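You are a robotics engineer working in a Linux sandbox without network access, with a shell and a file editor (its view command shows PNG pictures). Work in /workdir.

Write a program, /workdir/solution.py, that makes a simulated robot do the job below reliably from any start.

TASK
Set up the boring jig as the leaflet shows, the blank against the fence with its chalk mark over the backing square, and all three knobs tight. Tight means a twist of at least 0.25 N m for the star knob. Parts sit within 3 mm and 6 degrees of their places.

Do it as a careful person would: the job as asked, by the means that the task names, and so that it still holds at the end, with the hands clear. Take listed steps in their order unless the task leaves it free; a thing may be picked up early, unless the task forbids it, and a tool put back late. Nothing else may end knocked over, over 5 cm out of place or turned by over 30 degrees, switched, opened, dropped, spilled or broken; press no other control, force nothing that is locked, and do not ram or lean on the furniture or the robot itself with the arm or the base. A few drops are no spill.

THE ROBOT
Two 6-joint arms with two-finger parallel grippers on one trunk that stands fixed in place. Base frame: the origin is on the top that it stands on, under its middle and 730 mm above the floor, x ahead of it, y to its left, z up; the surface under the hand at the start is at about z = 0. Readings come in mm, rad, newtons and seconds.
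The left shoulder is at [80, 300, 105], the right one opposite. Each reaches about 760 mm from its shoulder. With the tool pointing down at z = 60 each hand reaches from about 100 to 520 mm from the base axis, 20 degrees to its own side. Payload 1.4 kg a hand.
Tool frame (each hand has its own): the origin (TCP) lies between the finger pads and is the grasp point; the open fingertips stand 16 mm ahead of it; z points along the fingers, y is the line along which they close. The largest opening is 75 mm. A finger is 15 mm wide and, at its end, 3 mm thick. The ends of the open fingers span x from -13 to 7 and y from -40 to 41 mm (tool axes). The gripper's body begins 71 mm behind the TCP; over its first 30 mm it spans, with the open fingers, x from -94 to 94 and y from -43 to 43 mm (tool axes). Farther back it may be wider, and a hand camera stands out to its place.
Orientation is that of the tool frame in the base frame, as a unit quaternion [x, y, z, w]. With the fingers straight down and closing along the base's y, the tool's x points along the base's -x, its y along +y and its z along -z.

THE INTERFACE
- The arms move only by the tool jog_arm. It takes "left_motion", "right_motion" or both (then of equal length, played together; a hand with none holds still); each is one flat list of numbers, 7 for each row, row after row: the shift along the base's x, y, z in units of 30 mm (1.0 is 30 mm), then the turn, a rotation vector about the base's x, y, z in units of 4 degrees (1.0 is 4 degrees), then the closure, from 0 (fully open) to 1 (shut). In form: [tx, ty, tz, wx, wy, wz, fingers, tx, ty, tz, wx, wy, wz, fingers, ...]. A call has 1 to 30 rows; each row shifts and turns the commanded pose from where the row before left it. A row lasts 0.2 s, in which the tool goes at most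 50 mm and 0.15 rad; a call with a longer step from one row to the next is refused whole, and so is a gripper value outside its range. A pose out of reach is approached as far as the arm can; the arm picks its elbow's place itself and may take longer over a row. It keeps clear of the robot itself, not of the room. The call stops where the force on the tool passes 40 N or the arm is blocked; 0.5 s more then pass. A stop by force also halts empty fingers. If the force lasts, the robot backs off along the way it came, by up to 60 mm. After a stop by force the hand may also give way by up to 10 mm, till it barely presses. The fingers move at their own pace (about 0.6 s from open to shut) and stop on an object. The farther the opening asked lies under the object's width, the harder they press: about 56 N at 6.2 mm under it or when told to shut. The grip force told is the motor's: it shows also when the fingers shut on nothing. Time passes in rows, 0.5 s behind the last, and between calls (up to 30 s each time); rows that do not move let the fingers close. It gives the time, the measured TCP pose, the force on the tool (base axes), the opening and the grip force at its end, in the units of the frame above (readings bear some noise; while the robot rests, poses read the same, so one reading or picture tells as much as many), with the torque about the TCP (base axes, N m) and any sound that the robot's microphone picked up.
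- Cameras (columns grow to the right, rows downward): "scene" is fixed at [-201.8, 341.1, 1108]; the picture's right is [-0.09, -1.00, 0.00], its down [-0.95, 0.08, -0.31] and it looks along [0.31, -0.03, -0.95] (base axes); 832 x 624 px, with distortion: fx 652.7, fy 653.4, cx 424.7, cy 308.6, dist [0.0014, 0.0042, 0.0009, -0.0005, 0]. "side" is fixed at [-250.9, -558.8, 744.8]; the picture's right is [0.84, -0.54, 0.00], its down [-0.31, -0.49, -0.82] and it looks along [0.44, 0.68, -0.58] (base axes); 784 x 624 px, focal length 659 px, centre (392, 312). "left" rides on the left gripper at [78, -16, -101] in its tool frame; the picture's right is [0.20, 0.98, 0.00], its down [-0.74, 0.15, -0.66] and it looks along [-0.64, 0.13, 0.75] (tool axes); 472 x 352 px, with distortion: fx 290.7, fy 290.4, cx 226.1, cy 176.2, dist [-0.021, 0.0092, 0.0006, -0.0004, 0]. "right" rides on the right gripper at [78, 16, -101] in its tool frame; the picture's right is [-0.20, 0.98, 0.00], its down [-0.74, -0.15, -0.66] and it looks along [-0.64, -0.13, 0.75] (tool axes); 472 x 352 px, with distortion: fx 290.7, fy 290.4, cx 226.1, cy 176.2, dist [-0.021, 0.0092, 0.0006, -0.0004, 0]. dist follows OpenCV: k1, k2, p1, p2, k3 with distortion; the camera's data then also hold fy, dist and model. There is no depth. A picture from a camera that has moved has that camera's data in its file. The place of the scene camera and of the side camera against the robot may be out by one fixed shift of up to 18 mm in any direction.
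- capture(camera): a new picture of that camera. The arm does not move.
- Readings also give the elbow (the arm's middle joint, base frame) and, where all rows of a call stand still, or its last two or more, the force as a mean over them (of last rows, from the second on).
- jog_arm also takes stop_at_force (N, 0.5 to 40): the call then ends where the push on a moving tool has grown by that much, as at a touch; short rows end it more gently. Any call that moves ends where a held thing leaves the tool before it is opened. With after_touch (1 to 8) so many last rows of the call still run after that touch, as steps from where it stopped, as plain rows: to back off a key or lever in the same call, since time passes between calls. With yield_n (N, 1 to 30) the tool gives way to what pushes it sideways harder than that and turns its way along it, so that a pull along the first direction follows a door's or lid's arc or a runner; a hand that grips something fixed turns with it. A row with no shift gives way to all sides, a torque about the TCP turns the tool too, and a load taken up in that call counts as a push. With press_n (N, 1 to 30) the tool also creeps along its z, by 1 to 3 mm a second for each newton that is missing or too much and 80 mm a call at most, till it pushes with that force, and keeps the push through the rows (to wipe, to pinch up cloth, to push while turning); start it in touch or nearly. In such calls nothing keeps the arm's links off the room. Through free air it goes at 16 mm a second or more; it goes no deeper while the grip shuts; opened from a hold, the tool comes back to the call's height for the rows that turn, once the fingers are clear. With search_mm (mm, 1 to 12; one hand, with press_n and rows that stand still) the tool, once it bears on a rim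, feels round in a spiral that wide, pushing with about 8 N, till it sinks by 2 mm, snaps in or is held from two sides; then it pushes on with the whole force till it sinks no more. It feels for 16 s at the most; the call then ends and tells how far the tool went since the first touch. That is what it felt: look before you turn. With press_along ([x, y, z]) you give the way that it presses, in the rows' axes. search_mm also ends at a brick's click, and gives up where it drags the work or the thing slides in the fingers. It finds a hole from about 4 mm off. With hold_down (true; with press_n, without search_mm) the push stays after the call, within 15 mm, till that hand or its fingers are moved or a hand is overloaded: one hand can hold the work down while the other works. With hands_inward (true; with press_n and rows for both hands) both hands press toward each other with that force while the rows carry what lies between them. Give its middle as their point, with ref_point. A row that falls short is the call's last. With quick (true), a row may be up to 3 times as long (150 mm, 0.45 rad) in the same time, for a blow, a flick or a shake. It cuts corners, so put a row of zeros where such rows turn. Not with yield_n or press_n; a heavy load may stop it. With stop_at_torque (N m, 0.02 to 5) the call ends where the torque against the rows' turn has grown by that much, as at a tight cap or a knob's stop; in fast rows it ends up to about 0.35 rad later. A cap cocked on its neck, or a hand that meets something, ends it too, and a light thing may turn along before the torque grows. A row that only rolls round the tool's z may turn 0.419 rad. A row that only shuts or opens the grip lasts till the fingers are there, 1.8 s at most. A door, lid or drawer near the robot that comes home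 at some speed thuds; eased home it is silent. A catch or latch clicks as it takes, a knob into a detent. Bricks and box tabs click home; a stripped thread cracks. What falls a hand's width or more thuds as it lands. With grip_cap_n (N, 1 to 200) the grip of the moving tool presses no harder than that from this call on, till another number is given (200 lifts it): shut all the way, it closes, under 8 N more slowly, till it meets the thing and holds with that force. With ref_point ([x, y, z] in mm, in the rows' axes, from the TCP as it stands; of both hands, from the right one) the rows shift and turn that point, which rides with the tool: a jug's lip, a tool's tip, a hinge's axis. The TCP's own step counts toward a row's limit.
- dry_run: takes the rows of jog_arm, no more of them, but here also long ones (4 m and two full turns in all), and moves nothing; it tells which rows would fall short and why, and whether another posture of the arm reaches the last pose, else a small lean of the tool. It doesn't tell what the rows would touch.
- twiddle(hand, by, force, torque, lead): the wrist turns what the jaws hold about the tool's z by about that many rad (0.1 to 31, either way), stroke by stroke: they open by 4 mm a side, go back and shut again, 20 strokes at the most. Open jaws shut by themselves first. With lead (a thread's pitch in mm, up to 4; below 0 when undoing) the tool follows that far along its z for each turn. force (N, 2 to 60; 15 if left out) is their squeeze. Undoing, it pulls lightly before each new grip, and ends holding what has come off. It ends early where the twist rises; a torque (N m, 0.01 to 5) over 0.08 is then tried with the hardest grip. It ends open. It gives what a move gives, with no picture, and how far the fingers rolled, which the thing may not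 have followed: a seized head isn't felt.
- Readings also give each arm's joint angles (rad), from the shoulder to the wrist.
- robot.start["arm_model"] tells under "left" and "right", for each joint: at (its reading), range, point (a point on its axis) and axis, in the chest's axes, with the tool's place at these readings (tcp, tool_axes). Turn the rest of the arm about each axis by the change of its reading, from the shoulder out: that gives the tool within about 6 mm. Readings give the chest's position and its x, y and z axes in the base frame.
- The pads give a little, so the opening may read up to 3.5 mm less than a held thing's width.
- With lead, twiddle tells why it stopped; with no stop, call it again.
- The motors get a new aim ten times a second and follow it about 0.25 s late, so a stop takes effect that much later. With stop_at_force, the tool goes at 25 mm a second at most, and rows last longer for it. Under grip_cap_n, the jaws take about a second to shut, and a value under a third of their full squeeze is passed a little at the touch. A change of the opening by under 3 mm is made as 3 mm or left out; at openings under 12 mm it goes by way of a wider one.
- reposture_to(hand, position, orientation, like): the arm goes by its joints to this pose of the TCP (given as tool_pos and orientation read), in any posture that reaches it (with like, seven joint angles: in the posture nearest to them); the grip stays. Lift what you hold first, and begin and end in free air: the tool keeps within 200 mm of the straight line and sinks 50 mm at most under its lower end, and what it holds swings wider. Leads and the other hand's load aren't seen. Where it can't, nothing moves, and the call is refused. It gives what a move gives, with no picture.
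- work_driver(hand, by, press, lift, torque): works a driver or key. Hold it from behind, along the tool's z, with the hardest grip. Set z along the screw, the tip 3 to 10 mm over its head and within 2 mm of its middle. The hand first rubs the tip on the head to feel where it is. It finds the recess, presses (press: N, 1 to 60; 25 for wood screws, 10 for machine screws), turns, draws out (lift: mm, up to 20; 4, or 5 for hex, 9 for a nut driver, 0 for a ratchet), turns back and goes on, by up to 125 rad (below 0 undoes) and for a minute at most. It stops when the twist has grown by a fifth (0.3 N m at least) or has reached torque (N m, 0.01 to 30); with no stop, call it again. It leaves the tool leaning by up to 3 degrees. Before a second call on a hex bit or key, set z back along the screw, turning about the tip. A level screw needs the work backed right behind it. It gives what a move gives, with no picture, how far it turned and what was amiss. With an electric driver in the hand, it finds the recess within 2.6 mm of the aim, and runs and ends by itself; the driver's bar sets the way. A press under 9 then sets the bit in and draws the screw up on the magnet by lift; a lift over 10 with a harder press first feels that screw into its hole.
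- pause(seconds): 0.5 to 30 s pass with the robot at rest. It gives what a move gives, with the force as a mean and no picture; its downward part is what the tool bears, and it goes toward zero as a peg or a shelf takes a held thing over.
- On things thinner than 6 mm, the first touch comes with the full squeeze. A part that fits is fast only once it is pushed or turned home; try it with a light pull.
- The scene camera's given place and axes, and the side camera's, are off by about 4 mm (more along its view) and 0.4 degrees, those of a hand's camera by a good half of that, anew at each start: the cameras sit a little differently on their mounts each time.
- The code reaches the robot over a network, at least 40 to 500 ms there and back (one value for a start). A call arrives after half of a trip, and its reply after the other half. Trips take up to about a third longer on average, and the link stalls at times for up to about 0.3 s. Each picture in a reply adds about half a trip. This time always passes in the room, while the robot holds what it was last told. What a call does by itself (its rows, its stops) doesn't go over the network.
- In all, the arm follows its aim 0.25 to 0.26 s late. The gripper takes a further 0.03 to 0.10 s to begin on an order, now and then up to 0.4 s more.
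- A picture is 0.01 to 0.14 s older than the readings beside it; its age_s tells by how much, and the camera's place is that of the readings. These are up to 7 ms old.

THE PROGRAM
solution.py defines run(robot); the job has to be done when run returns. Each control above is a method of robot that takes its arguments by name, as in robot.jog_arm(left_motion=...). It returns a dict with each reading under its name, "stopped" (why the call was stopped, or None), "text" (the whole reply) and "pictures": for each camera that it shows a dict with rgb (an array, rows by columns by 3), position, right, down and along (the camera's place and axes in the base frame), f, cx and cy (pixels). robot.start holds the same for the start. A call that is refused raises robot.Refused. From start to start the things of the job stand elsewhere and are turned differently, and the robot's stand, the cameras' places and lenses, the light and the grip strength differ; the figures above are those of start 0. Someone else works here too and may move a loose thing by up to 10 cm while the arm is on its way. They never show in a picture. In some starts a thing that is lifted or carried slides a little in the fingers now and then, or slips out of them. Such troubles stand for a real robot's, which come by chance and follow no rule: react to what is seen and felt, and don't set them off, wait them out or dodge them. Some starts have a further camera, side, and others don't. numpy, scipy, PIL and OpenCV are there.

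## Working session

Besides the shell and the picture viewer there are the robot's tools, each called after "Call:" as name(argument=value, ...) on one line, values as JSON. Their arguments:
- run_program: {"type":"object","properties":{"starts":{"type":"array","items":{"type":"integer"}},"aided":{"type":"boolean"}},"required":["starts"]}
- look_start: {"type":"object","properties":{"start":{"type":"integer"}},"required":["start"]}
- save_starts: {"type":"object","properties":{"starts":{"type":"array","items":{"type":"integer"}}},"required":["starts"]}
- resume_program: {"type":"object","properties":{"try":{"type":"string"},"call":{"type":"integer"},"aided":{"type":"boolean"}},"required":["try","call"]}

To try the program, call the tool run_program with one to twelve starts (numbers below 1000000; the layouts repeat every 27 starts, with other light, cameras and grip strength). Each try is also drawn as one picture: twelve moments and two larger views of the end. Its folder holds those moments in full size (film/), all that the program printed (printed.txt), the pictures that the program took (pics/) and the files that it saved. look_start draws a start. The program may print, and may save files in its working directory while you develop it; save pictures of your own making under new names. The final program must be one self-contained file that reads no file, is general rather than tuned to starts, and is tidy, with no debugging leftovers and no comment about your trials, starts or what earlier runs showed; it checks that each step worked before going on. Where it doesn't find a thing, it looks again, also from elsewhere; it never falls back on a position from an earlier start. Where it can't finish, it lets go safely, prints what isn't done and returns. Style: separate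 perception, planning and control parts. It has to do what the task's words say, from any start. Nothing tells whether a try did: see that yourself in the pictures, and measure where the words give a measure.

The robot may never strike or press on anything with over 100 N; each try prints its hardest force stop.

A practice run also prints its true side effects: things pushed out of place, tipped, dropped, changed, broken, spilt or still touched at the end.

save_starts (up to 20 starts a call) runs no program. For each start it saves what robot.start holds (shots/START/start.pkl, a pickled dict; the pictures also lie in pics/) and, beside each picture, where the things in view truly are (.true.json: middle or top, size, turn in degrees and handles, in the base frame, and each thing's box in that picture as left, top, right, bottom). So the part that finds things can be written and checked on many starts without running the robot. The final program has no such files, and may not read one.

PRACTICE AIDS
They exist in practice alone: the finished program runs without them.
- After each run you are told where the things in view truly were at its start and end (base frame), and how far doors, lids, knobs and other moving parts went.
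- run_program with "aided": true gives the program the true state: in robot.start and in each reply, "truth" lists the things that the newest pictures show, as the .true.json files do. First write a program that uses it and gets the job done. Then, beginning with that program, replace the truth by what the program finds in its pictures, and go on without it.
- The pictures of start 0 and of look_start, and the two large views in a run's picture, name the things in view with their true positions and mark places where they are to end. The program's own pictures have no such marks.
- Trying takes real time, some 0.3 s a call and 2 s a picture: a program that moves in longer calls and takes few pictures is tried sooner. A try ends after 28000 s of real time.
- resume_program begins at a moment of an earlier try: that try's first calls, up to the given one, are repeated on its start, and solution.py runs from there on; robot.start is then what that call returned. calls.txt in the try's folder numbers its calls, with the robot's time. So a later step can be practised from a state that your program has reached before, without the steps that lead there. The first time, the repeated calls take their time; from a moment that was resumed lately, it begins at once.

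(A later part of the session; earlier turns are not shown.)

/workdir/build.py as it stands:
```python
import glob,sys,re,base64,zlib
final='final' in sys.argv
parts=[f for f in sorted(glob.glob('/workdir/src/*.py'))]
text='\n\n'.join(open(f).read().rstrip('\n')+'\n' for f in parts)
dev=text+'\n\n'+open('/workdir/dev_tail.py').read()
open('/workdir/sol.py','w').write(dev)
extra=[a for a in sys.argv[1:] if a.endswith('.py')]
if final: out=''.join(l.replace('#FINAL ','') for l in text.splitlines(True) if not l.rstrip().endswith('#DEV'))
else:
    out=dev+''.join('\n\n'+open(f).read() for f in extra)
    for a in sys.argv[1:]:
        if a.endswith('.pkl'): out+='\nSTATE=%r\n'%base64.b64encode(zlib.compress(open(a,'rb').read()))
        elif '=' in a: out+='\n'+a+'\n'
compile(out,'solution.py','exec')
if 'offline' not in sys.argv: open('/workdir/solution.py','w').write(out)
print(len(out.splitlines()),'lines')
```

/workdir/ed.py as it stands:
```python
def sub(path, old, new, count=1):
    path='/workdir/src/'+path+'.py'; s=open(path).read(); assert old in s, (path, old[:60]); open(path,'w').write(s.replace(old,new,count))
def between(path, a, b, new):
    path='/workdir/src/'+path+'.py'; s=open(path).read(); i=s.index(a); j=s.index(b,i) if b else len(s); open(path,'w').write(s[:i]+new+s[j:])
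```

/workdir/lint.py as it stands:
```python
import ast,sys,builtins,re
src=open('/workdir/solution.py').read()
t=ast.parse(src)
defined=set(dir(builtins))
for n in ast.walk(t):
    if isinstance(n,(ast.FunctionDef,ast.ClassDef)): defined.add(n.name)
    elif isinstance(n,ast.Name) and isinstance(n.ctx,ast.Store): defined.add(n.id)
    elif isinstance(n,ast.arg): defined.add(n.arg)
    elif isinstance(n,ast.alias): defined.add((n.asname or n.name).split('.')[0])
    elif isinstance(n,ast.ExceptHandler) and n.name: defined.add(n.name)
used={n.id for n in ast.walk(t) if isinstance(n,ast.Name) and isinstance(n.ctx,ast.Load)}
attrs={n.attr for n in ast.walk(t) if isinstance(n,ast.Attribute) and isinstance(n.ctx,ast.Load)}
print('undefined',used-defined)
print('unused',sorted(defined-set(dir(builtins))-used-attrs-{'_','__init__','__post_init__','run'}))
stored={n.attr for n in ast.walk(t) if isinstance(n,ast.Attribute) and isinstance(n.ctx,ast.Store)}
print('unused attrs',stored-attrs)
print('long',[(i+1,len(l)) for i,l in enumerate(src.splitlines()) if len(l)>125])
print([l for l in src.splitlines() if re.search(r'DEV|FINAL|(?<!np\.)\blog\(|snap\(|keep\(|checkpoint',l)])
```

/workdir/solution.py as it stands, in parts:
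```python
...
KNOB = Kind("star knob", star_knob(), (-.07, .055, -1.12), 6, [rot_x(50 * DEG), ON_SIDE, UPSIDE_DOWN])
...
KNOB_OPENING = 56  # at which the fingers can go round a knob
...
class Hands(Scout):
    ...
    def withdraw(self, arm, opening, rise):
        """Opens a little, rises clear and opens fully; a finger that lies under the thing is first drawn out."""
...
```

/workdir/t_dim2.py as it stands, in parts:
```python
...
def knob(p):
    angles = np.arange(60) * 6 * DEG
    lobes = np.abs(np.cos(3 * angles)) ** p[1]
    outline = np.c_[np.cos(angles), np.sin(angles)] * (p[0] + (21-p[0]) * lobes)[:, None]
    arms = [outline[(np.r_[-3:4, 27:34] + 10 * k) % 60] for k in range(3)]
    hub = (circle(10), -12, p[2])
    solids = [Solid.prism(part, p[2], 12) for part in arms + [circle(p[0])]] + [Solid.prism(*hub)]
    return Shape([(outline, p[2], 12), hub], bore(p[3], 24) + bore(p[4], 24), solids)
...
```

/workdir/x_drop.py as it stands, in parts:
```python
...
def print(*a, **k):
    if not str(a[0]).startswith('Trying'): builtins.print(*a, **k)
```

```bash
cd /workdir; cp final_037.py solution.py; grep "onward\|gap\|seen\|TROUBLE\|pushed\|plan\|examine blank" runs/045_start295/log.txt | sed 's/  */ /g' | cut -c1-100 | tail -n +7 | head -30
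```

```text
450/986 onward 1.5 [-6.18 -2.47 10.29 -3.25] [-1.6 -3.7 2.1] 0.88
455/990 seen blank 0.12 531 [-0.51 0.51 -0.12] free 0.22 [ 2.56 -4.09 0.73] [ 1.67 -0.36 0.6 ]
457/998 seen blank 0.22 485 [-0.11 0.75 -0.04] free 0.22 [-2.65 4.13 4.11] [ 1.04 -2.32 0.73]
459/1004 seen blank 0.11 328 [-0.35 0. -0.09] free 0.22 [5.19 0.66 4.06] [2.01 0.88 0.67]
459/1004 TROUBLE the blank is not in its seat 
461/1012 examine blank [1.06 0.62 0.68] [-10.57 2.86 -0.73 0.21 -0.06 11.35]
461/1012 plan left -12 2.77 61 True 20.5 [ 4.5 -10.9 12.5]
463/1020 examine blank [1.21 0.71 0.66] [-1.15 -0.29 0.41 0.2 -0.04 -0.52]
477/1048 onward 1.5 [-0.13 0.17 0.03 0.72] [ 0.2 0.1 -1. ] 0.01
478/1051 onward 1.5 [-0.2 0.2 -0.89 0.94] [ 0.7 -3.1 -4.2] 0.07
479/1053 onward 1.5 [-0.01 -0.87 -0.75 1.35] [-0.8 0.3 -0.4] 0.0
480/1055 onward 1.5 [-0.09 -0.56 -0.91 -0.97] [-0.6 0.9 0. ] -0.01
486/1060 seen blank 0.61 484 [ 0.49 -0.91 -0.49] free 0.67 [ 0.45 -0.71 -1.33] [ 1.08 -0.36 0.03]
486/1060 gap 11.45 [0.09 0.56 0.55 0. ]
494/1078 pushed 1.76 [-2.9 -0.7 -0.7]
498/1082 seen blank 0.65 256 [-0.76 -0.8 -0.53] free 0.71 [-0.69 -0.17 -1.47] [ 0.46 -0.09 -0.36]
498/1082 gap 0.56 [-0.27 0.53 -0.56 0. ]
```

```bash
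cd /workdir; python3 - <<'E'
from ed import sub
sub('A_skills', '''            knob.T = self.world.base.T @ knob.seat
            self.withdraw(arm, KNOB_OPENING, rise)
''', '''            knob.T = self.world.base.T @ knob.seat
            if arm.opening < 15:  # the fingers have found the stud bare
                knob.seat, knob.astray = None, True
                self.world.upset.add(KNOB)
            self.withdraw(arm, KNOB_OPENING, rise)
''')
E
python3 build.py final && python3 lint.py; cp solution.py final_046.py; rm -rf src_046; cp -r src src_046; diff final_040.py solution.py | grep -c '^[<>]'; python3 -c "import solution"
```

```text
2844 lines
undefined set()
unused []
unused attrs set()
long []
[]
50
```

Call:
run_program(starts=[349,376,308,299,302,303,305,307,310,312,315,321])

```text
start 349: the program ran to its end; ended at 1405 s after 566 calls; force stops 0; side effects: none; picture: runs/046_start349/film.png
truly, at the start (base frame, mm): backing square middle [97.0, 35.0, 6.0], turned 11.0 degrees; beech fence middle [447.0, 199.0, 15.0], turned 97.0 degrees; washer middle [350.0, 488.0, 25.0], turned -88.0 degrees; stop pin middle [128.0, 196.0, 18.0], turned 179.0 degrees; washer middle [300.0, 487.0, 25.0], turned -88.0 degrees; stop pin middle [133.0, 367.0, 18.0], turned 75.0 degrees; opener blank middle [196.0, -97.0, 11.0], turned 14.0 degrees; heel block middle [464.0, 5.0, 13.0], turned 158.0 degrees; clamp bar middle [389.0, -18.0, 7.0], turned -167.0 degrees; star knob middle [369.0, 549.0, 12.0], turned -139.0 degrees; star knob middle [494.0, 448.0, 12.0], turned -162.0 degrees; star knob middle [352.0, 424.0, 27.0], turned -88.0 degrees; cross screwdriver middle [338.0, -275.0, 15.0], turned 0.0 degrees; cast opener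 middle [258.0, -365.0, 17.0], turned 0.0 degrees; cross screw middle [463.0, -448.0, 24.0], turned -90.0 degrees; screw block middle [463.0, -470.0, 11.0], turned -90.0 degrees
truly, at the end (base frame, mm): backing square middle [288.0, 230.0, 32.0], turned 90.0 degrees; beech fence middle [332.0, 200.0, 53.0], turned 90.0 degrees; washer middle [332.0, 315.0, 69.0], turned -118.0 degrees; stop pin middle [289.0, 271.0, 40.0], turned 105.0 degrees; washer middle [331.0, 85.0, 69.0], turned -163.0 degrees; stop pin middle [288.0, 119.0, 40.0], turned -43.0 degrees; opener blank middle [289.0, 195.0, 49.0], turned -90.0 degrees; heel block middle [209.0, 166.0, 47.0], turned 90.0 degrees; clamp bar middle [242.0, 165.0, 67.0], turned -90.0 degrees; star knob middle [243.0, 165.0, 86.0], turned -24.0 degrees; star knob middle [331.0, 85.0, 83.0], turned -20.0 degrees; star knob middle [332.0, 315.0, 83.0], turned 107.0 degrees; stop holder middle [208.0, 435.0, 10.0], turned -90.0 degrees; cast opener middle [258.0, -365.0, 17.0], turned 0.0 degrees; knob board middle [359.0, 457.0, 14.0], turned -88.0 degrees; oak backboard middle [318.0, -600.0, 41.0], turned -90.0 degrees
Trying again: the fence has moved.
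The jig is set up.

start 376: the program ran to its end; ended at 1334 s after 574 calls; force stops 0; side effects: none; picture: runs/046_start376/film.png
truly, at the start (base frame, mm): backing square middle [97.0, 35.0, 6.0], turned 11.0 degrees; beech fence middle [447.0, 199.0, 15.0], turned 97.0 degrees; washer middle [350.0, 488.0, 25.0], turned -88.0 degrees; stop pin middle [128.0, 196.0, 18.0], turned 179.0 degrees; washer middle [300.0, 487.0, 25.0], turned -88.0 degrees; stop pin middle [133.0, 367.0, 18.0], turned 75.0 degrees; opener blank middle [196.0, -97.0, 11.0], turned 14.0 degrees; heel block middle [464.0, 5.0, 13.0], turned 158.0 degrees; clamp bar middle [389.0, -18.0, 7.0], turned -167.0 degrees; star knob middle [369.0, 549.0, 12.0], turned -139.0 degrees; star knob middle [494.0, 448.0, 12.0], turned -162.0 degrees; star knob middle [352.0, 424.0, 27.0], turned -88.0 degrees; cross screwdriver middle [338.0, -275.0, 15.0], turned 0.0 degrees; cast opener middle [258.0, -365.0, 17.0], turned 0.0 degrees; cross screw middle [463.0, -448.0, 24.0], turned -90.0 degrees; screw block middle [463.0, -470.0, 11.0], turned -90.0 degrees
truly, at the end (base frame, mm): backing square middle [287.0, 230.0, 32.0], turned 90.0 degrees; beech fence middle [331.0, 199.0, 53.0], turned 90.0 degrees; washer middle [330.0, 85.0, 69.0], turned -147.0 degrees; stop pin middle [288.0, 271.0, 40.0], turned 104.0 degrees; washer middle [331.0, 314.0, 69.0], turned -118.0 degrees; stop pin middle [287.0, 119.0, 40.0], turned -29.0 degrees; opener blank middle [288.0, 195.0, 49.0], turned -90.0 degrees; heel block middle [209.0, 166.0, 47.0], turned 90.0 degrees; clamp bar middle [242.0, 165.0, 67.0], turned -90.0 degrees; star knob middle [242.0, 165.0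, 86.0], turned -24.0 degrees; star knob middle [332.0, 315.0, 83.0], turned -13.0 degrees; star knob middle [331.0, 85.0, 83.0], turned 43.0 degrees; stop holder middle [208.0, 435.0, 10.0], turned -90.0 degrees; cast opener middle [258.0, -365.0, 17.0], turned 0.0 degrees; knob board middle [359.0, 457.0, 14.0], turned -88.0 degrees; oak backboard middle [318.0, -600.0, 41.0], turned -90.0 degrees
The jig is set up.

start 308: the program ran to its end; ended at 1380 s after 600 calls; force stops 0; side effects: none; picture: runs/046_start308/film.png
truly, at the start (base frame, mm): backing square middle [-4.0, 179.0, 6.0], turned -77.0 degrees; beech fence middle [373.0, 218.0, 15.0], turned -94.0 degrees; washer middle [268.0, 605.0, 25.0], turned -89.0 degrees; stop pin middle [131.0, 633.0, 18.0], turned 12.0 degrees; washer middle [218.0, 604.0, 25.0], turned -89.0 degrees; stop pin middle [314.0, 692.0, 18.0], turned -42.0 degrees; opener blank middle [201.0, 49.0, 11.0], turned -80.0 degrees; heel block middle [145.0, -98.0, 13.0], turned 156.0 degrees; clamp bar middle [109.0, 10.0, 7.0], turned 158.0 degrees; star knob middle [429.0, 588.0, 12.0], turned 89.0 degrees; star knob middle [419.0, 504.0, 12.0], turned -180.0 degrees; star knob middle [269.0, 541.0, 27.0], turned -89.0 degrees; cross screw middle [413.0, -348.0, 24.0], turned -90.0 degrees; screw block middle [413.0, -370.0, 11.0], turned -90.0 degrees; cross screw middle [413.0, -392.0, 24.0], turned -90.0 degrees; jig leaflet middle [571.0, 290.0, 133.0], turned -94.0 degrees
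truly, at the end (base frame, mm): backing square middle [238.0, 330.0, 32.0], turned 0.0 degrees; beech fence middle [281.0, 299.0, 53.0], turned -90.0 degrees; washer middle [281.0, 185.0, 69.0], turned -179.0 degrees; stop pin middle [237.0, 371.0, 40.0], turned -33.0 degrees; washer middle [281.0, 414.0, 69.0], turned -134.0 degrees; stop pin middle [238.0, 219.0, 40.0], turned -130.0 degrees; opener blank middle [237.0, 295.0, 49.0], turned -90.0 degrees; heel block middle [159.0, 264.0, 47.0], turned -90.0 degrees; clamp bar middle [193.0, 264.0, 67.0], turned 90.0 degrees; star knob middle [193.0, 264.0, 86.0], turned 138.0 degrees; star knob middle [282.0, 185.0, 83.0], turned -13.0 degrees; stop holder middle [158.0, 535.0, 10.0], turned -90.0 degrees; oak backboard middle [268.0, -500.0, 41.0], turned -90.0 degrees; knob board middle [276.0, 573.0, 14.0], turned -89.0 degrees; jig base middle [228.0, 300.0, 41.0], turned -90.0 degrees; thumb nut middle [413.0, -503.0, 23.0], turned -90.0 degrees
The jig is set up.

start 299: the program ran to its end; ended at 1279 s after 576 calls; force stops 0; side effects: none; picture: runs/046_start299/film.png
truly, at the start (base frame, mm): backing square middle [101.0, 163.0, 6.0], turned -95.0 degrees; beech fence middle [441.0, 340.0, 15.0], turned -90.0 degrees; washer middle [372.0, 624.0, 25.0], turned -79.0 degrees; stop pin middle [195.0, 752.0, 18.0], turned 61.0 degrees; washer middle [323.0, 615.0, 25.0], turned -79.0 degrees; stop pin middle [175.0, 682.0, 18.0], turned 148.0 degrees; opener blank middle [159.0, -35.0, 11.0], turned -122.0 degrees; heel block middle [266.0, 137.0, 13.0], turned -104.0 degrees; clamp bar middle [356.0, 128.0, 7.0], turned 158.0 degrees; star knob middle [472.0, 642.0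, 14.0], turned -102.0 degrees; star knob middle [443.0, 572.0, 27.0], turned -79.0 degrees; star knob middle [384.0, 561.0, 27.0], turned -79.0 degrees; stop holder middle [208.0, 585.0, 10.0], turned -90.0 degrees; cross screw middle [463.0, -298.0, 24.0], turned -90.0 degrees; cross screw middle [463.0, -342.0, 24.0], turned -90.0 degrees; screw block middle [463.0, -320.0, 11.0], turned -90.0 degrees
truly, at the end (base frame, mm): backing square middle [288.0, 380.0, 32.0], turned 90.0 degrees; beech fence middle [331.0, 351.0, 53.0], turned -90.0 degrees; washer middle [331.0, 235.0, 69.0], turned -139.0 degrees; stop pin middle [288.0, 421.0, 40.0], turned 16.0 degrees; washer middle [331.0, 466.0, 69.0], turned -94.0 degrees; stop pin middle [288.0, 269.0, 40.0], turned 77.0 degrees; opener blank middle [288.0, 345.0, 49.0], turned -90.0 degrees; heel block middle [209.0, 315.0, 47.0], turned -90.0 degrees; clamp bar middle [243.0, 315.0, 67.0], turned -90.0 degrees; star knob middle [243.0, 315.0, 86.0], turned 36.0 degrees; star knob middle [331.0, 465.0, 83.0], turned 106.0 degrees; star knob middle [332.0, 235.0, 83.0], turned 105.0 degrees; cross screw middle [463.0, -298.0, 24.0], turned -90.0 degrees; cross screw middle [463.0, -342.0, 24.0], turned -90.0 degrees; screw block middle [463.0, -320.0, 11.0], turned -90.0 degrees; thumb nut middle [463.0, -453.0, 23.0], turned -90.0 degrees
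The jig is set up.

start 302: the program ran to its end; ended at 1407 s after 639 calls; force stops 0; side effects: none; picture: runs/046_start302/film.png
truly, at the start (base frame, mm): backing square middle [29.0, -155.0, 6.0], turned 169.0 degrees; beech fence middle [369.0, -21.0, 15.0], turned -87.0 degrees; washer middle [267.0, 298.0, 25.0], turned -91.0 degrees; stop pin middle [387.0, 168.0, 18.0], turned -171.0 degrees; washer middle [217.0, 299.0, 25.0], turned -91.0 degrees; stop pin middle [101.0, -6.0, 18.0], turned -149.0 degrees; opener blank middle [224.0, -303.0, 11.0], turned -145.0 degrees; heel block middle [435.0, -237.0, 13.0], turned 25.0 degrees; clamp bar middle [364.0, -322.0, 7.0], turned -77.0 degrees; star knob middle [408.0, 286.0, 12.0], turned 141.0 degrees; star knob middle [326.0, 233.0, 27.0], turned -91.0 degrees; star knob middle [266.0, 234.0, 27.0], turned -91.0 degrees; knob board middle [275.0, 266.0, 14.0], turned -91.0 degrees; cross screwdriver middle [288.0, -475.0, 15.0], turned 0.0 degrees; stop holder middle [158.0, 235.0, 10.0], turned -90.0 degrees; jig leaflet middle [561.0, 26.0, 133.0], turned -89.0 degrees
truly, at the end (base frame, mm): backing square middle [240.0, 30.0, 32.0], turned 89.0 degrees; beech fence middle [283.0, 1.0, 53.0], turned -90.0 degrees; stop pin middle [239.0, -80.0, 40.0], turned 126.0 degrees; washer middle [282.0, -115.0, 69.0], turned -151.0 degrees; stop pin middle [240.0, 71.0, 40.0], turned 46.0 degrees; opener blank middle [240.0, -6.0, 49.0], turned -90.0 degrees; heel block middle [160.0, -34.0, 47.0], turned 90.0 degrees; clamp bar middle [194.0, -34.0, 67.0], turned -90.0 degrees; star knob middle [194.0, -34.0, 86.0], turned -91.0 degrees; star knob middle [284.0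, 115.0, 83.0], turned 106.0 degrees; star knob middle [282.0, -115.0, 83.0], turned 47.0 degrees; knob board middle [275.0, 266.0, 14.0], turned -91.0 degrees; cross screwdriver middle [288.0, -475.0, 15.0], turned 0.0 degrees; cast opener middle [208.0, -565.0, 17.0], turned 0.0 degrees; stop holder middle [158.0, 235.0, 10.0], turned -90.0 degrees; cross screw middle [413.0, -648.0, 24.0], turned -90.0 degrees
The jig is set up.

start 303: the program ran to its end; ended at 1559 s after 616 calls; force stops 0; side effects: none; picture: runs/046_start303/film.png
truly, at the start (base frame, mm): backing square middle [144.0, -197.0, 6.0], turned 86.0 degrees; beech fence middle [439.0, 60.0, 15.0], turned 98.0 degrees; washer middle [323.0, 423.0, 25.0], turned -87.0 degrees; stop pin middle [374.0, 526.0, 18.0], turned -10.0 degrees; washer middle [273.0, 420.0, 25.0], turned -87.0 degrees; stop pin middle [141.0, 244.0, 18.0], turned 1.0 degrees; opener blank middle [306.0, -190.0, 11.0], turned -65.0 degrees; heel block middle [119.0, 14.0, 13.0], turned -47.0 degrees; clamp bar middle [77.0, 101.0, 7.0], turned 155.0 degrees; star knob middle [394.0, 391.0, 27.0], turned -82.0 degrees; star knob middle [390.0, 311.0, 19.0], turned 148.0 degrees; star knob middle [326.0, 359.0, 27.0], turned -87.0 degrees; cross screwdriver middle [338.0, -325.0, 15.0], turned 0.0 degrees; knob board middle [333.0, 391.0, 14.0], turned -87.0 degrees; jig base middle [278.0, 150.0, 41.0], turned -90.0 degrees; cast opener middle [258.0, -415.0, 17.0], turned 0.0 degrees
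truly, at the end (base frame, mm): backing square middle [290.0, 180.0, 32.0], turned 180.0 degrees; beech fence middle [333.0, 150.0, 53.0], turned 90.0 degrees; washer middle [332.0, 35.0, 69.0], turned -147.0 degrees; stop pin middle [289.0, 69.0, 40.0], turned -89.0 degrees; washer middle [333.0, 264.0, 69.0], turned -117.0 degrees; stop pin middle [290.0, 221.0, 40.0], turned -134.0 degrees; opener blank middle [290.0, 144.0, 49.0], turned -90.0 degrees; heel block middle [210.0, 115.0, 47.0], turned -90.0 degrees; clamp bar middle [244.0, 115.0, 67.0], turned -90.0 degrees; star knob middle [332.0, 35.0, 83.0], turned 50.0 degrees; star knob middle [244.0, 115.0, 86.0], turned -30.0 degrees; star knob middle [334.0, 265.0, 83.0], turned 103.0 degrees; cast opener middle [258.0, -415.0, 17.0], turned 0.0 degrees; stop holder middle [208.0, 385.0, 10.0], turned -90.0 degrees; knob board middle [332.0, 391.0, 14.0], turned -87.0 degrees; cross screwdriver middle [338.0, -325.0, 15.0], turned 0.0 degrees
The jig is set up.

start 305: the program ran to its end; ended at 1547 s after 578 calls; force stops 0; side effects: none; picture: runs/046_start305/film.png
truly, at the start (base frame, mm): backing square middle [210.0, -255.0, 6.0], turned -68.0 degrees; beech fence middle [457.0, -110.0, 15.0], turned -92.0 degrees; washer middle [319.0, 227.0, 25.0], turned -82.0 degrees; stop pin middle [141.0, 56.0, 18.0], turned -75.0 degrees; washer middle [269.0, 220.0, 25.0], turned -82.0 degrees; stop pin middle [140.0, -3.0, 18.0], turned -118.0 degrees; opener blank middle [215.0, -388.0, 11.0], turned 124.0 degrees; heel block middle [371.0, -330.0, 13.0], turned -137.0 degrees; clamp bar middle [85.0, -84.0, 7.0], turned 140.0 degrees; star knob middle [466.0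, 238.0, 12.0], turned -60.0 degrees; star knob middle [467.0, 159.0, 12.0], turned -47.0 degrees; star knob middle [328.0, 163.0, 27.0], turned -82.0 degrees; knob board middle [331.0, 196.0, 14.0], turned -82.0 degrees; stop holder middle [208.0, 185.0, 10.0], turned -90.0 degrees; jig leaflet middle [602.0, -151.0, 133.0], turned -91.0 degrees; cross screwdriver middle [338.0, -525.0, 15.0], turned 0.0 degrees
truly, at the end (base frame, mm): backing square middle [289.0, -20.0, 32.0], turned -90.0 degrees; beech fence middle [333.0, -51.0, 53.0], turned -90.0 degrees; washer middle [332.0, -166.0, 69.0], turned -127.0 degrees; stop pin middle [289.0, 21.0, 40.0], turned -60.0 degrees; washer middle [334.0, 65.0, 69.0], turned -97.0 degrees; stop pin middle [289.0, -131.0, 40.0], turned -95.0 degrees; opener blank middle [289.0, -56.0, 49.0], turned -90.0 degrees; heel block middle [210.0, -85.0, 47.0], turned -91.0 degrees; clamp bar middle [244.0, -85.0, 67.0], turned 90.0 degrees; star knob middle [333.0, 65.0, 83.0], turned 112.0 degrees; star knob middle [333.0, -165.0, 83.0], turned 110.0 degrees; star knob middle [244.0, -85.0, 86.0], turned 87.0 degrees; cross screwdriver middle [338.0, -525.0, 15.0], turned 0.0 degrees; cast opener middle [258.0, -615.0, 17.0], turned 0.0 degrees; knob board middle [331.0, 196.0, 14.0], turned -82.0 degrees; stop holder middle [208.0, 185.0, 10.0], turned -90.0 degrees
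The jig is set up.

start 307: the program ran to its end; ended at 1665 s after 635 calls; force stops 0; side effects: none; picture: runs/046_start307/film.png
truly, at the start (base frame, mm): backing square middle [281.0, -305.0, 6.0], turned 151.0 degrees; beech fence middle [411.0, -98.0, 15.0], turned -89.0 degrees; washer middle [325.0, 224.0, 25.0], turned -86.0 degrees; stop pin middle [136.0, 5.0, 18.0], turned -166.0 degrees; washer middle [275.0, 220.0, 25.0], turned -86.0 degrees; stop pin middle [343.0, 308.0, 18.0], turned 44.0 degrees; opener blank middle [205.0, -428.0, 11.0], turned -37.0 degrees; heel block middle [181.0, -328.0, 13.0], turned 175.0 degrees; clamp bar middle [497.0, -269.0, 7.0], turned -2.0 degrees; star knob middle [361.0, 276.0, 19.0], turned 10.0 degrees; star knob middle [439.0, 173.0, 12.0], turned 92.0 degrees; star knob middle [268.0, 149.0, 27.0], turned -72.0 degrees; knob board middle [335.0, 192.0, 14.0], turned -86.0 degrees; stop holder middle [208.0, 185.0, 10.0], turned -90.0 degrees; cross screwdriver middle [338.0, -525.0, 15.0], turned 0.0 degrees; jig base middle [278.0, -50.0, 41.0], turned -90.0 degrees
truly, at the end (base frame, mm): backing square middle [289.0, -20.0, 32.0], turned 179.0 degrees; beech fence middle [333.0, -51.0, 53.0], turned -91.0 degrees; washer middle [332.0, -164.0, 69.0], turned -138.0 degrees; stop pin middle [288.0, -131.0, 40.0], turned -121.0 degrees; washer middle [334.0, 65.0, 69.0], turned -102.0 degrees; stop pin middle [290.0, 21.0, 40.0], turned -35.0 degrees; opener blank middle [290.0, -55.0, 49.0], turned -91.0 degrees; heel block middle [209.0, -84.0, 47.0], turned -91.0 degrees; clamp bar middle [244.0, -84.0, 67.0], turned 90.0 degrees; star knob middle [244.0, -84.0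, 86.0], turned 140.0 degrees; star knob middle [334.0, 65.0, 83.0], turned -136.0 degrees; star knob middle [331.0, -165.0, 83.0], turned 166.0 degrees; cross screwdriver middle [338.0, -525.0, 15.0], turned 0.0 degrees; cast opener middle [258.0, -615.0, 17.0], turned 0.0 degrees; knob board middle [335.0, 192.0, 14.0], turned -86.0 degrees; stop holder middle [208.0, 185.0, 10.0], turned -90.0 degrees
Trying again: the fence has slipped.
The jig is set up.

start 310: the program ran to its end; ended at 1531 s after 611 calls; force stops 0; side effects: none; picture: runs/046_start310/film.png
truly, at the start (base frame, mm): backing square middle [83.0, -157.0, 6.0], turned -179.0 degrees; beech fence middle [441.0, -63.0, 15.0], turned -77.0 degrees; washer middle [329.0, 234.0, 25.0], turned -95.0 degrees; stop pin middle [320.0, 302.0, 18.0], turned 125.0 degrees; washer middle [279.0, 238.0, 25.0], turned -95.0 degrees; stop pin middle [66.0, -67.0, 18.0], turned 108.0 degrees; opener blank middle [270.0, -332.0, 11.0], turned 9.0 degrees; heel block middle [387.0, -271.0, 13.0], turned 21.0 degrees; clamp bar middle [457.0, -314.0, 7.0], turned -3.0 degrees; star knob middle [471.0, 224.0, 12.0], turned -76.0 degrees; star knob middle [468.0, 127.0, 12.0], turned 177.0 degrees; star knob middle [373.0, 190.0, 27.0], turned 86.0 degrees; knob board middle [334.0, 201.0, 14.0], turned -95.0 degrees; stop holder middle [208.0, 185.0, 10.0], turned -90.0 degrees; cross screwdriver middle [338.0, -525.0, 15.0], turned 0.0 degrees; jig base middle [278.0, -50.0, 41.0], turned -90.0 degrees
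truly, at the end (base frame, mm): backing square middle [289.0, -20.0, 32.0], turned 179.0 degrees; beech fence middle [332.0, -51.0, 53.0], turned -91.0 degrees; washer middle [331.0, -165.0, 69.0], turned -141.0 degrees; stop pin middle [290.0, 21.0, 40.0], turned 83.0 degrees; washer middle [334.0, 65.0, 69.0], turned -125.0 degrees; stop pin middle [288.0, -131.0, 40.0], turned -127.0 degrees; opener blank middle [289.0, -56.0, 49.0], turned -91.0 degrees; heel block middle [210.0, -84.0, 47.0], turned 89.0 degrees; clamp bar middle [244.0, -85.0, 67.0], turned 89.0 degrees; star knob middle [244.0, -84.0, 86.0], turned 24.0 degrees; star knob middle [334.0, 65.0, 83.0], turned -20.0 degrees; star knob middle [331.0, -165.0, 83.0], turned -135.0 degrees; cross screwdriver middle [338.0, -525.0, 15.0], turned 0.0 degrees; cast opener middle [258.0, -615.0, 17.0], turned 0.0 degrees; knob board middle [334.0, 201.0, 14.0], turned -95.0 degrees; stop holder middle [208.0, 185.0, 10.0], turned -90.0 degrees
The jig is set up.

start 312: the program ran to its end; ended at 1435 s after 575 calls; force stops 0; side effects: none; picture: runs/046_start312/film.png
truly, at the start (base frame, mm): backing square middle [145.0, -77.0, 6.0], turned 12.0 degrees; beech fence middle [451.0, 219.0, 15.0], turned -85.0 degrees; washer middle [350.0, 487.0, 25.0], turned -85.0 degrees; stop pin middle [26.0, 479.0, 18.0], turned -97.0 degrees; washer middle [300.0, 483.0, 25.0], turned -85.0 degrees; stop pin middle [493.0, 440.0, 18.0], turned -2.0 degrees; opener blank middle [209.0, -180.0, 11.0], turned -17.0 degrees; heel block middle [126.0, 123.0, 13.0], turned -117.0 degrees; clamp bar middle [432.0, 13.0, 7.0], turned -145.0 degrees; star knob middle [396.0, 534.0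, 14.0], turned 177.0 degrees; star knob middle [439.0, 458.0, 27.0], turned -172.0 degrees; star knob middle [355.0, 424.0, 27.0], turned -85.0 degrees; cross screwdriver middle [338.0, -275.0, 15.0], turned 0.0 degrees; cast opener middle [258.0, -365.0, 17.0], turned 0.0 degrees; cross screw middle [463.0, -448.0, 24.0], turned -90.0 degrees; screw block middle [463.0, -470.0, 11.0], turned -90.0 degrees
truly, at the end (base frame, mm): backing square middle [288.0, 230.0, 32.0], turned 90.0 degrees; beech fence middle [331.0, 200.0, 53.0], turned -90.0 degrees; washer middle [331.0, 86.0, 69.0], turned -144.0 degrees; stop pin middle [288.0, 119.0, 40.0], turned 128.0 degrees; washer middle [331.0, 315.0, 69.0], turned -113.0 degrees; stop pin middle [288.0, 271.0, 40.0], turned -32.0 degrees; opener blank middle [288.0, 195.0, 49.0], turned -90.0 degrees; heel block middle [209.0, 165.0, 47.0], turned -90.0 degrees; clamp bar middle [243.0, 166.0, 67.0], turned 90.0 degrees; star knob middle [243.0, 165.0, 86.0], turned -40.0 degrees; star knob middle [332.0, 315.0, 83.0], turned 54.0 degrees; star knob middle [331.0, 85.0, 83.0], turned 49.0 degrees; stop holder middle [208.0, 435.0, 10.0], turned -90.0 degrees; cast opener middle [258.0, -365.0, 17.0], turned 0.0 degrees; knob board middle [360.0, 455.0, 14.0], turned -85.0 degrees; oak backboard middle [318.0, -600.0, 41.0], turned -90.0 degrees
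The jig is set up.

start 315: the program ran to its end; ended at 1612 s after 643 calls; force stops 0; side effects: none; picture: runs/046_start315/film.png
truly, at the start (base frame, mm): backing square middle [93.0, -97.0, 6.0], turned -108.0 degrees; beech fence middle [420.0, 153.0, 15.0], turned -94.0 degrees; washer middle [321.0, 430.0, 25.0], turned -89.0 degrees; stop pin middle [465.0, 393.0, 18.0], turned -23.0 degrees; washer middle [271.0, 429.0, 25.0], turned -89.0 degrees; stop pin middle [113.0, 178.0, 18.0], turned -17.0 degrees; opener blank middle [303.0, -202.0, 11.0], turned 55.0 degrees; heel block middle [286.0, -73.0, 13.0], turned 17.0 degrees; clamp bar middle [374.0, -81.0, 7.0], turned 93.0 degrees; star knob middle [372.0, 496.0, 15.0], turned 113.0 degrees; star knob middle [460.0, 338.0, 12.0], turned 172.0 degrees; star knob middle [288.0, 371.0, 27.0], turned 169.0 degrees; cross screwdriver middle [338.0, -325.0, 15.0], turned 0.0 degrees; stop holder middle [208.0, 385.0, 10.0], turned -90.0 degrees; cast opener middle [258.0, -415.0, 17.0], turned 0.0 degrees; knob board middle [330.0, 398.0, 14.0], turned -89.0 degrees
truly, at the end (base frame, mm): backing square middle [291.0, 180.0, 32.0], turned -91.0 degrees; beech fence middle [335.0, 150.0, 53.0], turned -91.0 degrees; washer middle [333.0, 36.0, 69.0], turned -163.0 degrees; stop pin middle [292.0, 222.0, 40.0], turned -63.0 degrees; washer middle [335.0, 265.0, 69.0], turned -135.0 degrees; stop pin middle [290.0, 70.0, 40.0], turned -139.0 degrees; opener blank middle [291.0, 145.0, 49.0], turned -91.0 degrees; heel block middle [211.0, 117.0, 47.0], turned 89.0 degrees; clamp bar middle [245.0, 116.0, 67.0], turned 89.0 degrees; star knob middle [245.0, 116.0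, 86.0], turned -157.0 degrees; star knob middle [333.0, 35.0, 83.0], turned -12.0 degrees; star knob middle [336.0, 265.0, 83.0], turned -16.0 degrees; stop holder middle [208.0, 385.0, 10.0], turned -90.0 degrees; cast opener middle [258.0, -415.0, 17.0], turned 0.0 degrees; knob board middle [330.0, 398.0, 14.0], turned -89.0 degrees; cross screwdriver middle [338.0, -325.0, 15.0], turned 0.0 degrees
The jig is set up.

start 321: the program ran to its end; ended at 1401 s after 644 calls; force stops 0; side effects: none; picture: runs/046_start321/film.png
truly, at the start (base frame, mm): backing square middle [60.0, 129.0, 6.0], turned 26.0 degrees; beech fence middle [420.0, 370.0, 15.0], turned -94.0 degrees; washer middle [371.0, 671.0, 25.0], turned -107.0 degrees; stop pin middle [102.0, 486.0, 18.0], turned -144.0 degrees; washer middle [323.0, 686.0, 25.0], turned -107.0 degrees; stop pin middle [15.0, 573.0, 18.0], turned 12.0 degrees; opener blank middle [360.0, 50.0, 11.0], turned -30.0 degrees; heel block middle [419.0, 155.0, 13.0], turned 101.0 degrees; clamp bar middle [262.0, 166.0, 7.0], turned -92.0 degrees; star knob middle [437.0, 694.0, 14.0], turned 164.0 degrees; star knob middle [435.0, 615.0, 27.0], turned 93.0 degrees; star knob middle [310.0, 595.0, 27.0], turned 177.0 degrees; cross screw middle [463.0, -298.0, 24.0], turned -90.0 degrees; cross screw middle [463.0, -342.0, 24.0], turned -90.0 degrees; screw block middle [463.0, -320.0, 11.0], turned -90.0 degrees; jig base middle [278.0, 350.0, 41.0], turned -90.0 degrees
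truly, at the end (base frame, mm): backing square middle [288.0, 380.0, 32.0], turned -180.0 degrees; beech fence middle [332.0, 350.0, 53.0], turned -90.0 degrees; washer middle [332.0, 236.0, 69.0], turned 178.0 degrees; stop pin middle [289.0, 269.0, 40.0], turned 124.0 degrees; washer middle [332.0, 465.0, 69.0], turned -138.0 degrees; stop pin middle [289.0, 421.0, 40.0], turned -56.0 degrees; opener blank middle [289.0, 344.0, 49.0], turned -90.0 degrees; heel block middle [210.0, 315.0, 47.0], turned 90.0 degrees; clamp bar middle [243.0, 315.0, 67.0], turned -90.0 degrees; star knob middle [243.0, 315.0, 86.0], turned -90.0 degrees; star knob middle [332.0, 465.0, 83.0], turned -78.0 degrees; star knob middle [332.0, 235.0, 83.0], turned -17.0 degrees; cross screw middle [463.0, -298.0, 24.0], turned -90.0 degrees; cross screw middle [463.0, -342.0, 24.0], turned -90.0 degrees; screw block middle [463.0, -320.0, 11.0], turned -90.0 degrees; cast opener middle [258.0, -215.0, 17.0], turned 0.0 degrees
The jig is set up.
```

```bash
cd /workdir && cmp solution.py final_046.py && echo same && ls runs/046_start308 && wc -l solution.py && cat runs/046_start308/printed.txt | tail -20
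```

```text
same
calls.txt
film
film.png
pics
printed.txt
solution.py
2844 solution.py
The jig is set up.
```

View /workdir/runs/046_start308/film.png

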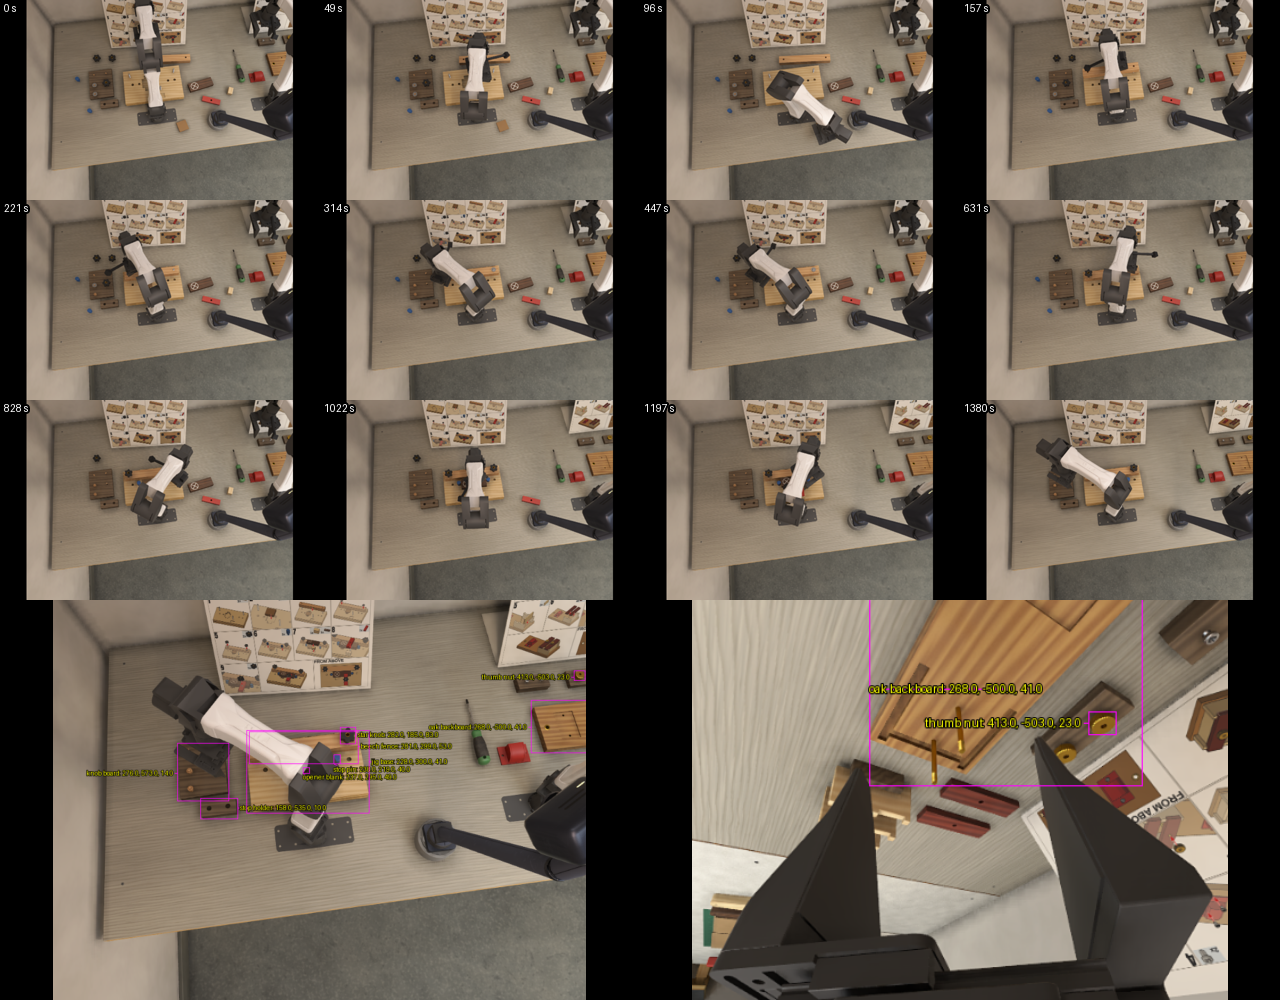

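```bash
cd /workdir && ls runs/046_start308/pics | grep png | tail -12; tail -15 runs/046_start308/calls.txt | cut -c1-200; python3 - <<'E'
import glob
from PIL import Image
fs=sorted(glob.glob('runs/046_start308/pics/*.png'))[-8:]
ims=[Image.open(f).convert('RGB') for f in fs]
W,H=560,420
sheet=Image.new('RGB',(W*3,H*3))
for i,im in enumerate(ims):
    sheet.paste(im.resize((W,H)),((i%3)*W,(i//3)*H))
sheet.save('check308.png'); print(fs)
E
```

```text
497_left.png
520_left.png
532_left.png
537_left.png
545_left.png
550_left.png
558_left.png
561_left.png
563_left.png
573_left.png
579_left.png
592_left.png
586 1356.4 s jog_arm
587 1357.5 s jog_arm
588 1364.2 s jog_arm
589 1365.3 s jog_arm
590 1367.0 s jog_arm
591 1368.2 s jog_arm
592 1369.1 s jog_arm
593 1370.0 s jog_arm
594 1370.9 s jog_arm
595 1371.8 s jog_arm
596 1372.7 s jog_arm
597 1373.8 s jog_arm
598 1375.2 s jog_arm
599 1376.3 s jog_arm
600 1380.3 s jog_arm
['runs/046_start308/pics/545_left.png', 'runs/046_start308/pics/550_left.png', 'runs/046_start308/pics/558_left.png', 'runs/046_start308/pics/561_left.png', 'runs/046_start308/pics/563_left.png', 'runs/046_start308/pics/573_left.png', 'runs/046_start308/pics/579_left.png', 'runs/046_start308/pics/592_left.png']
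```

View /workdir/check308.png

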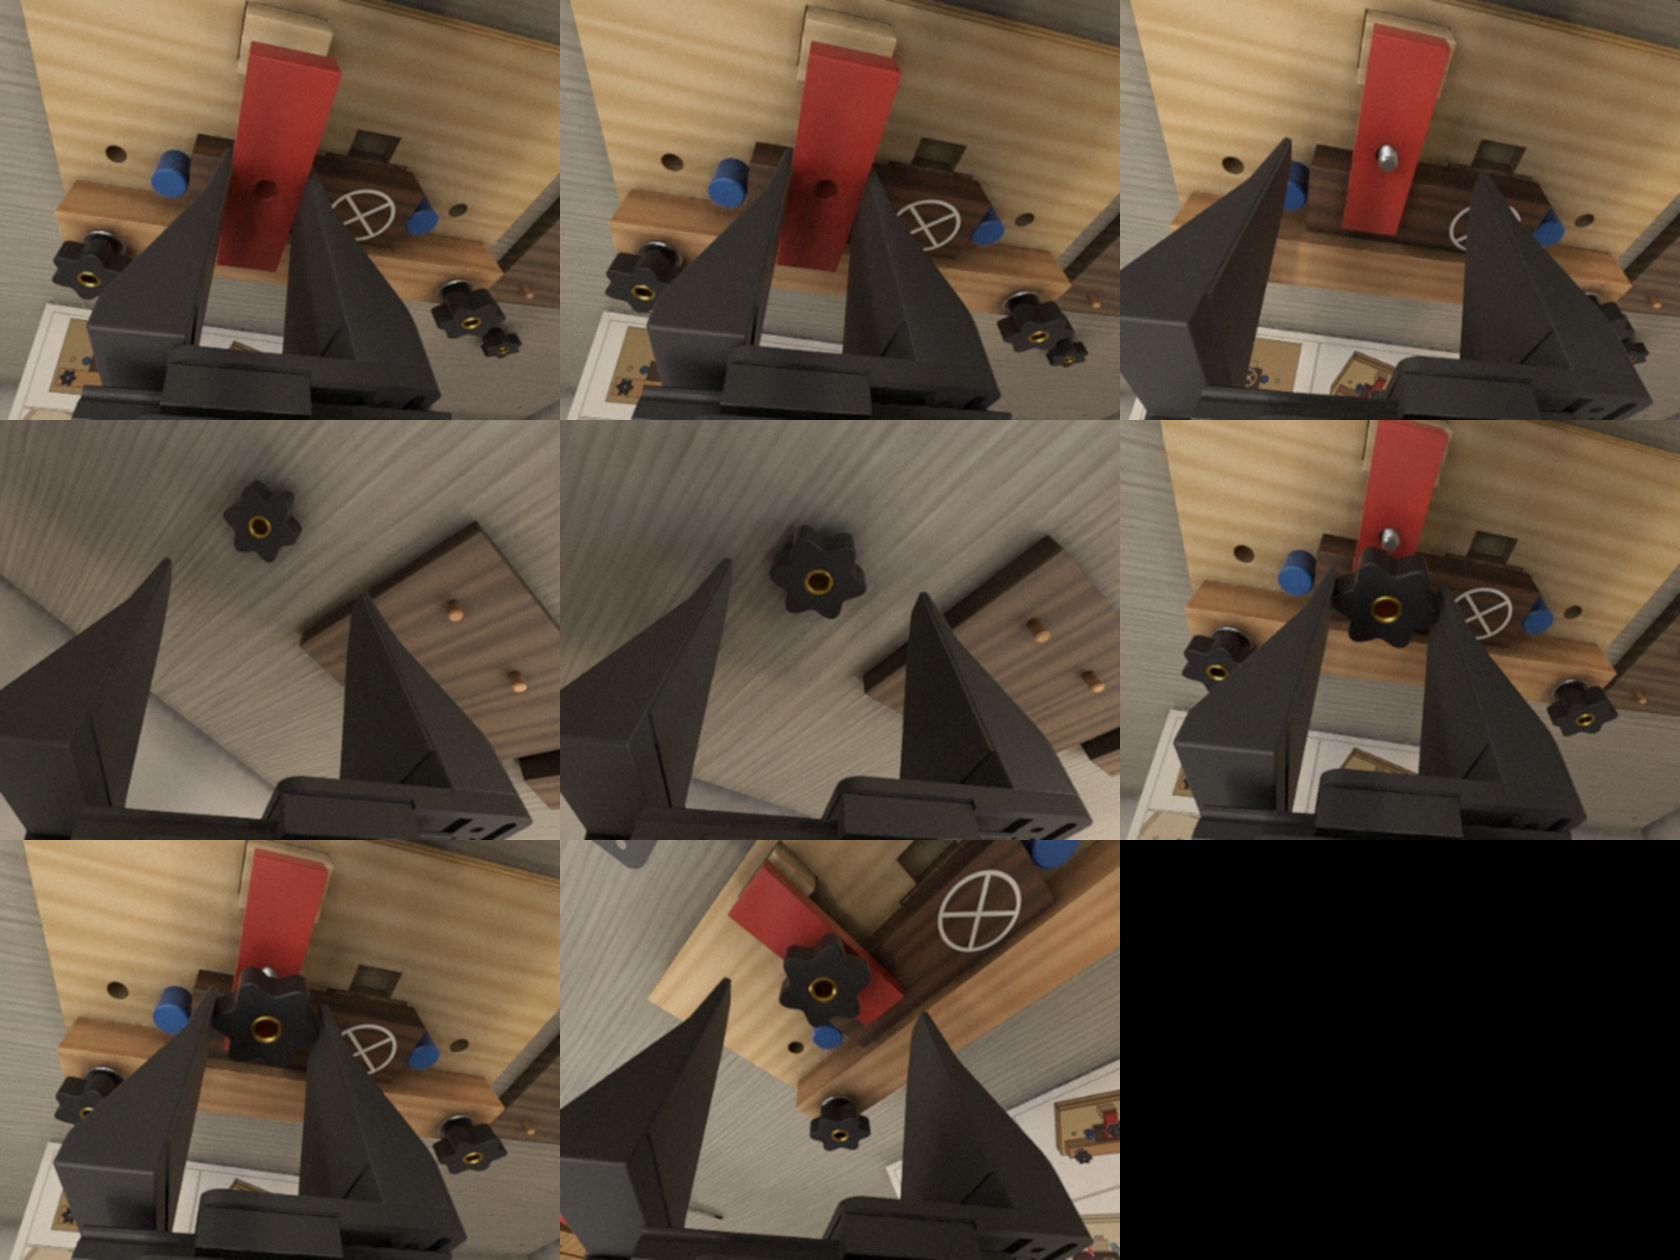

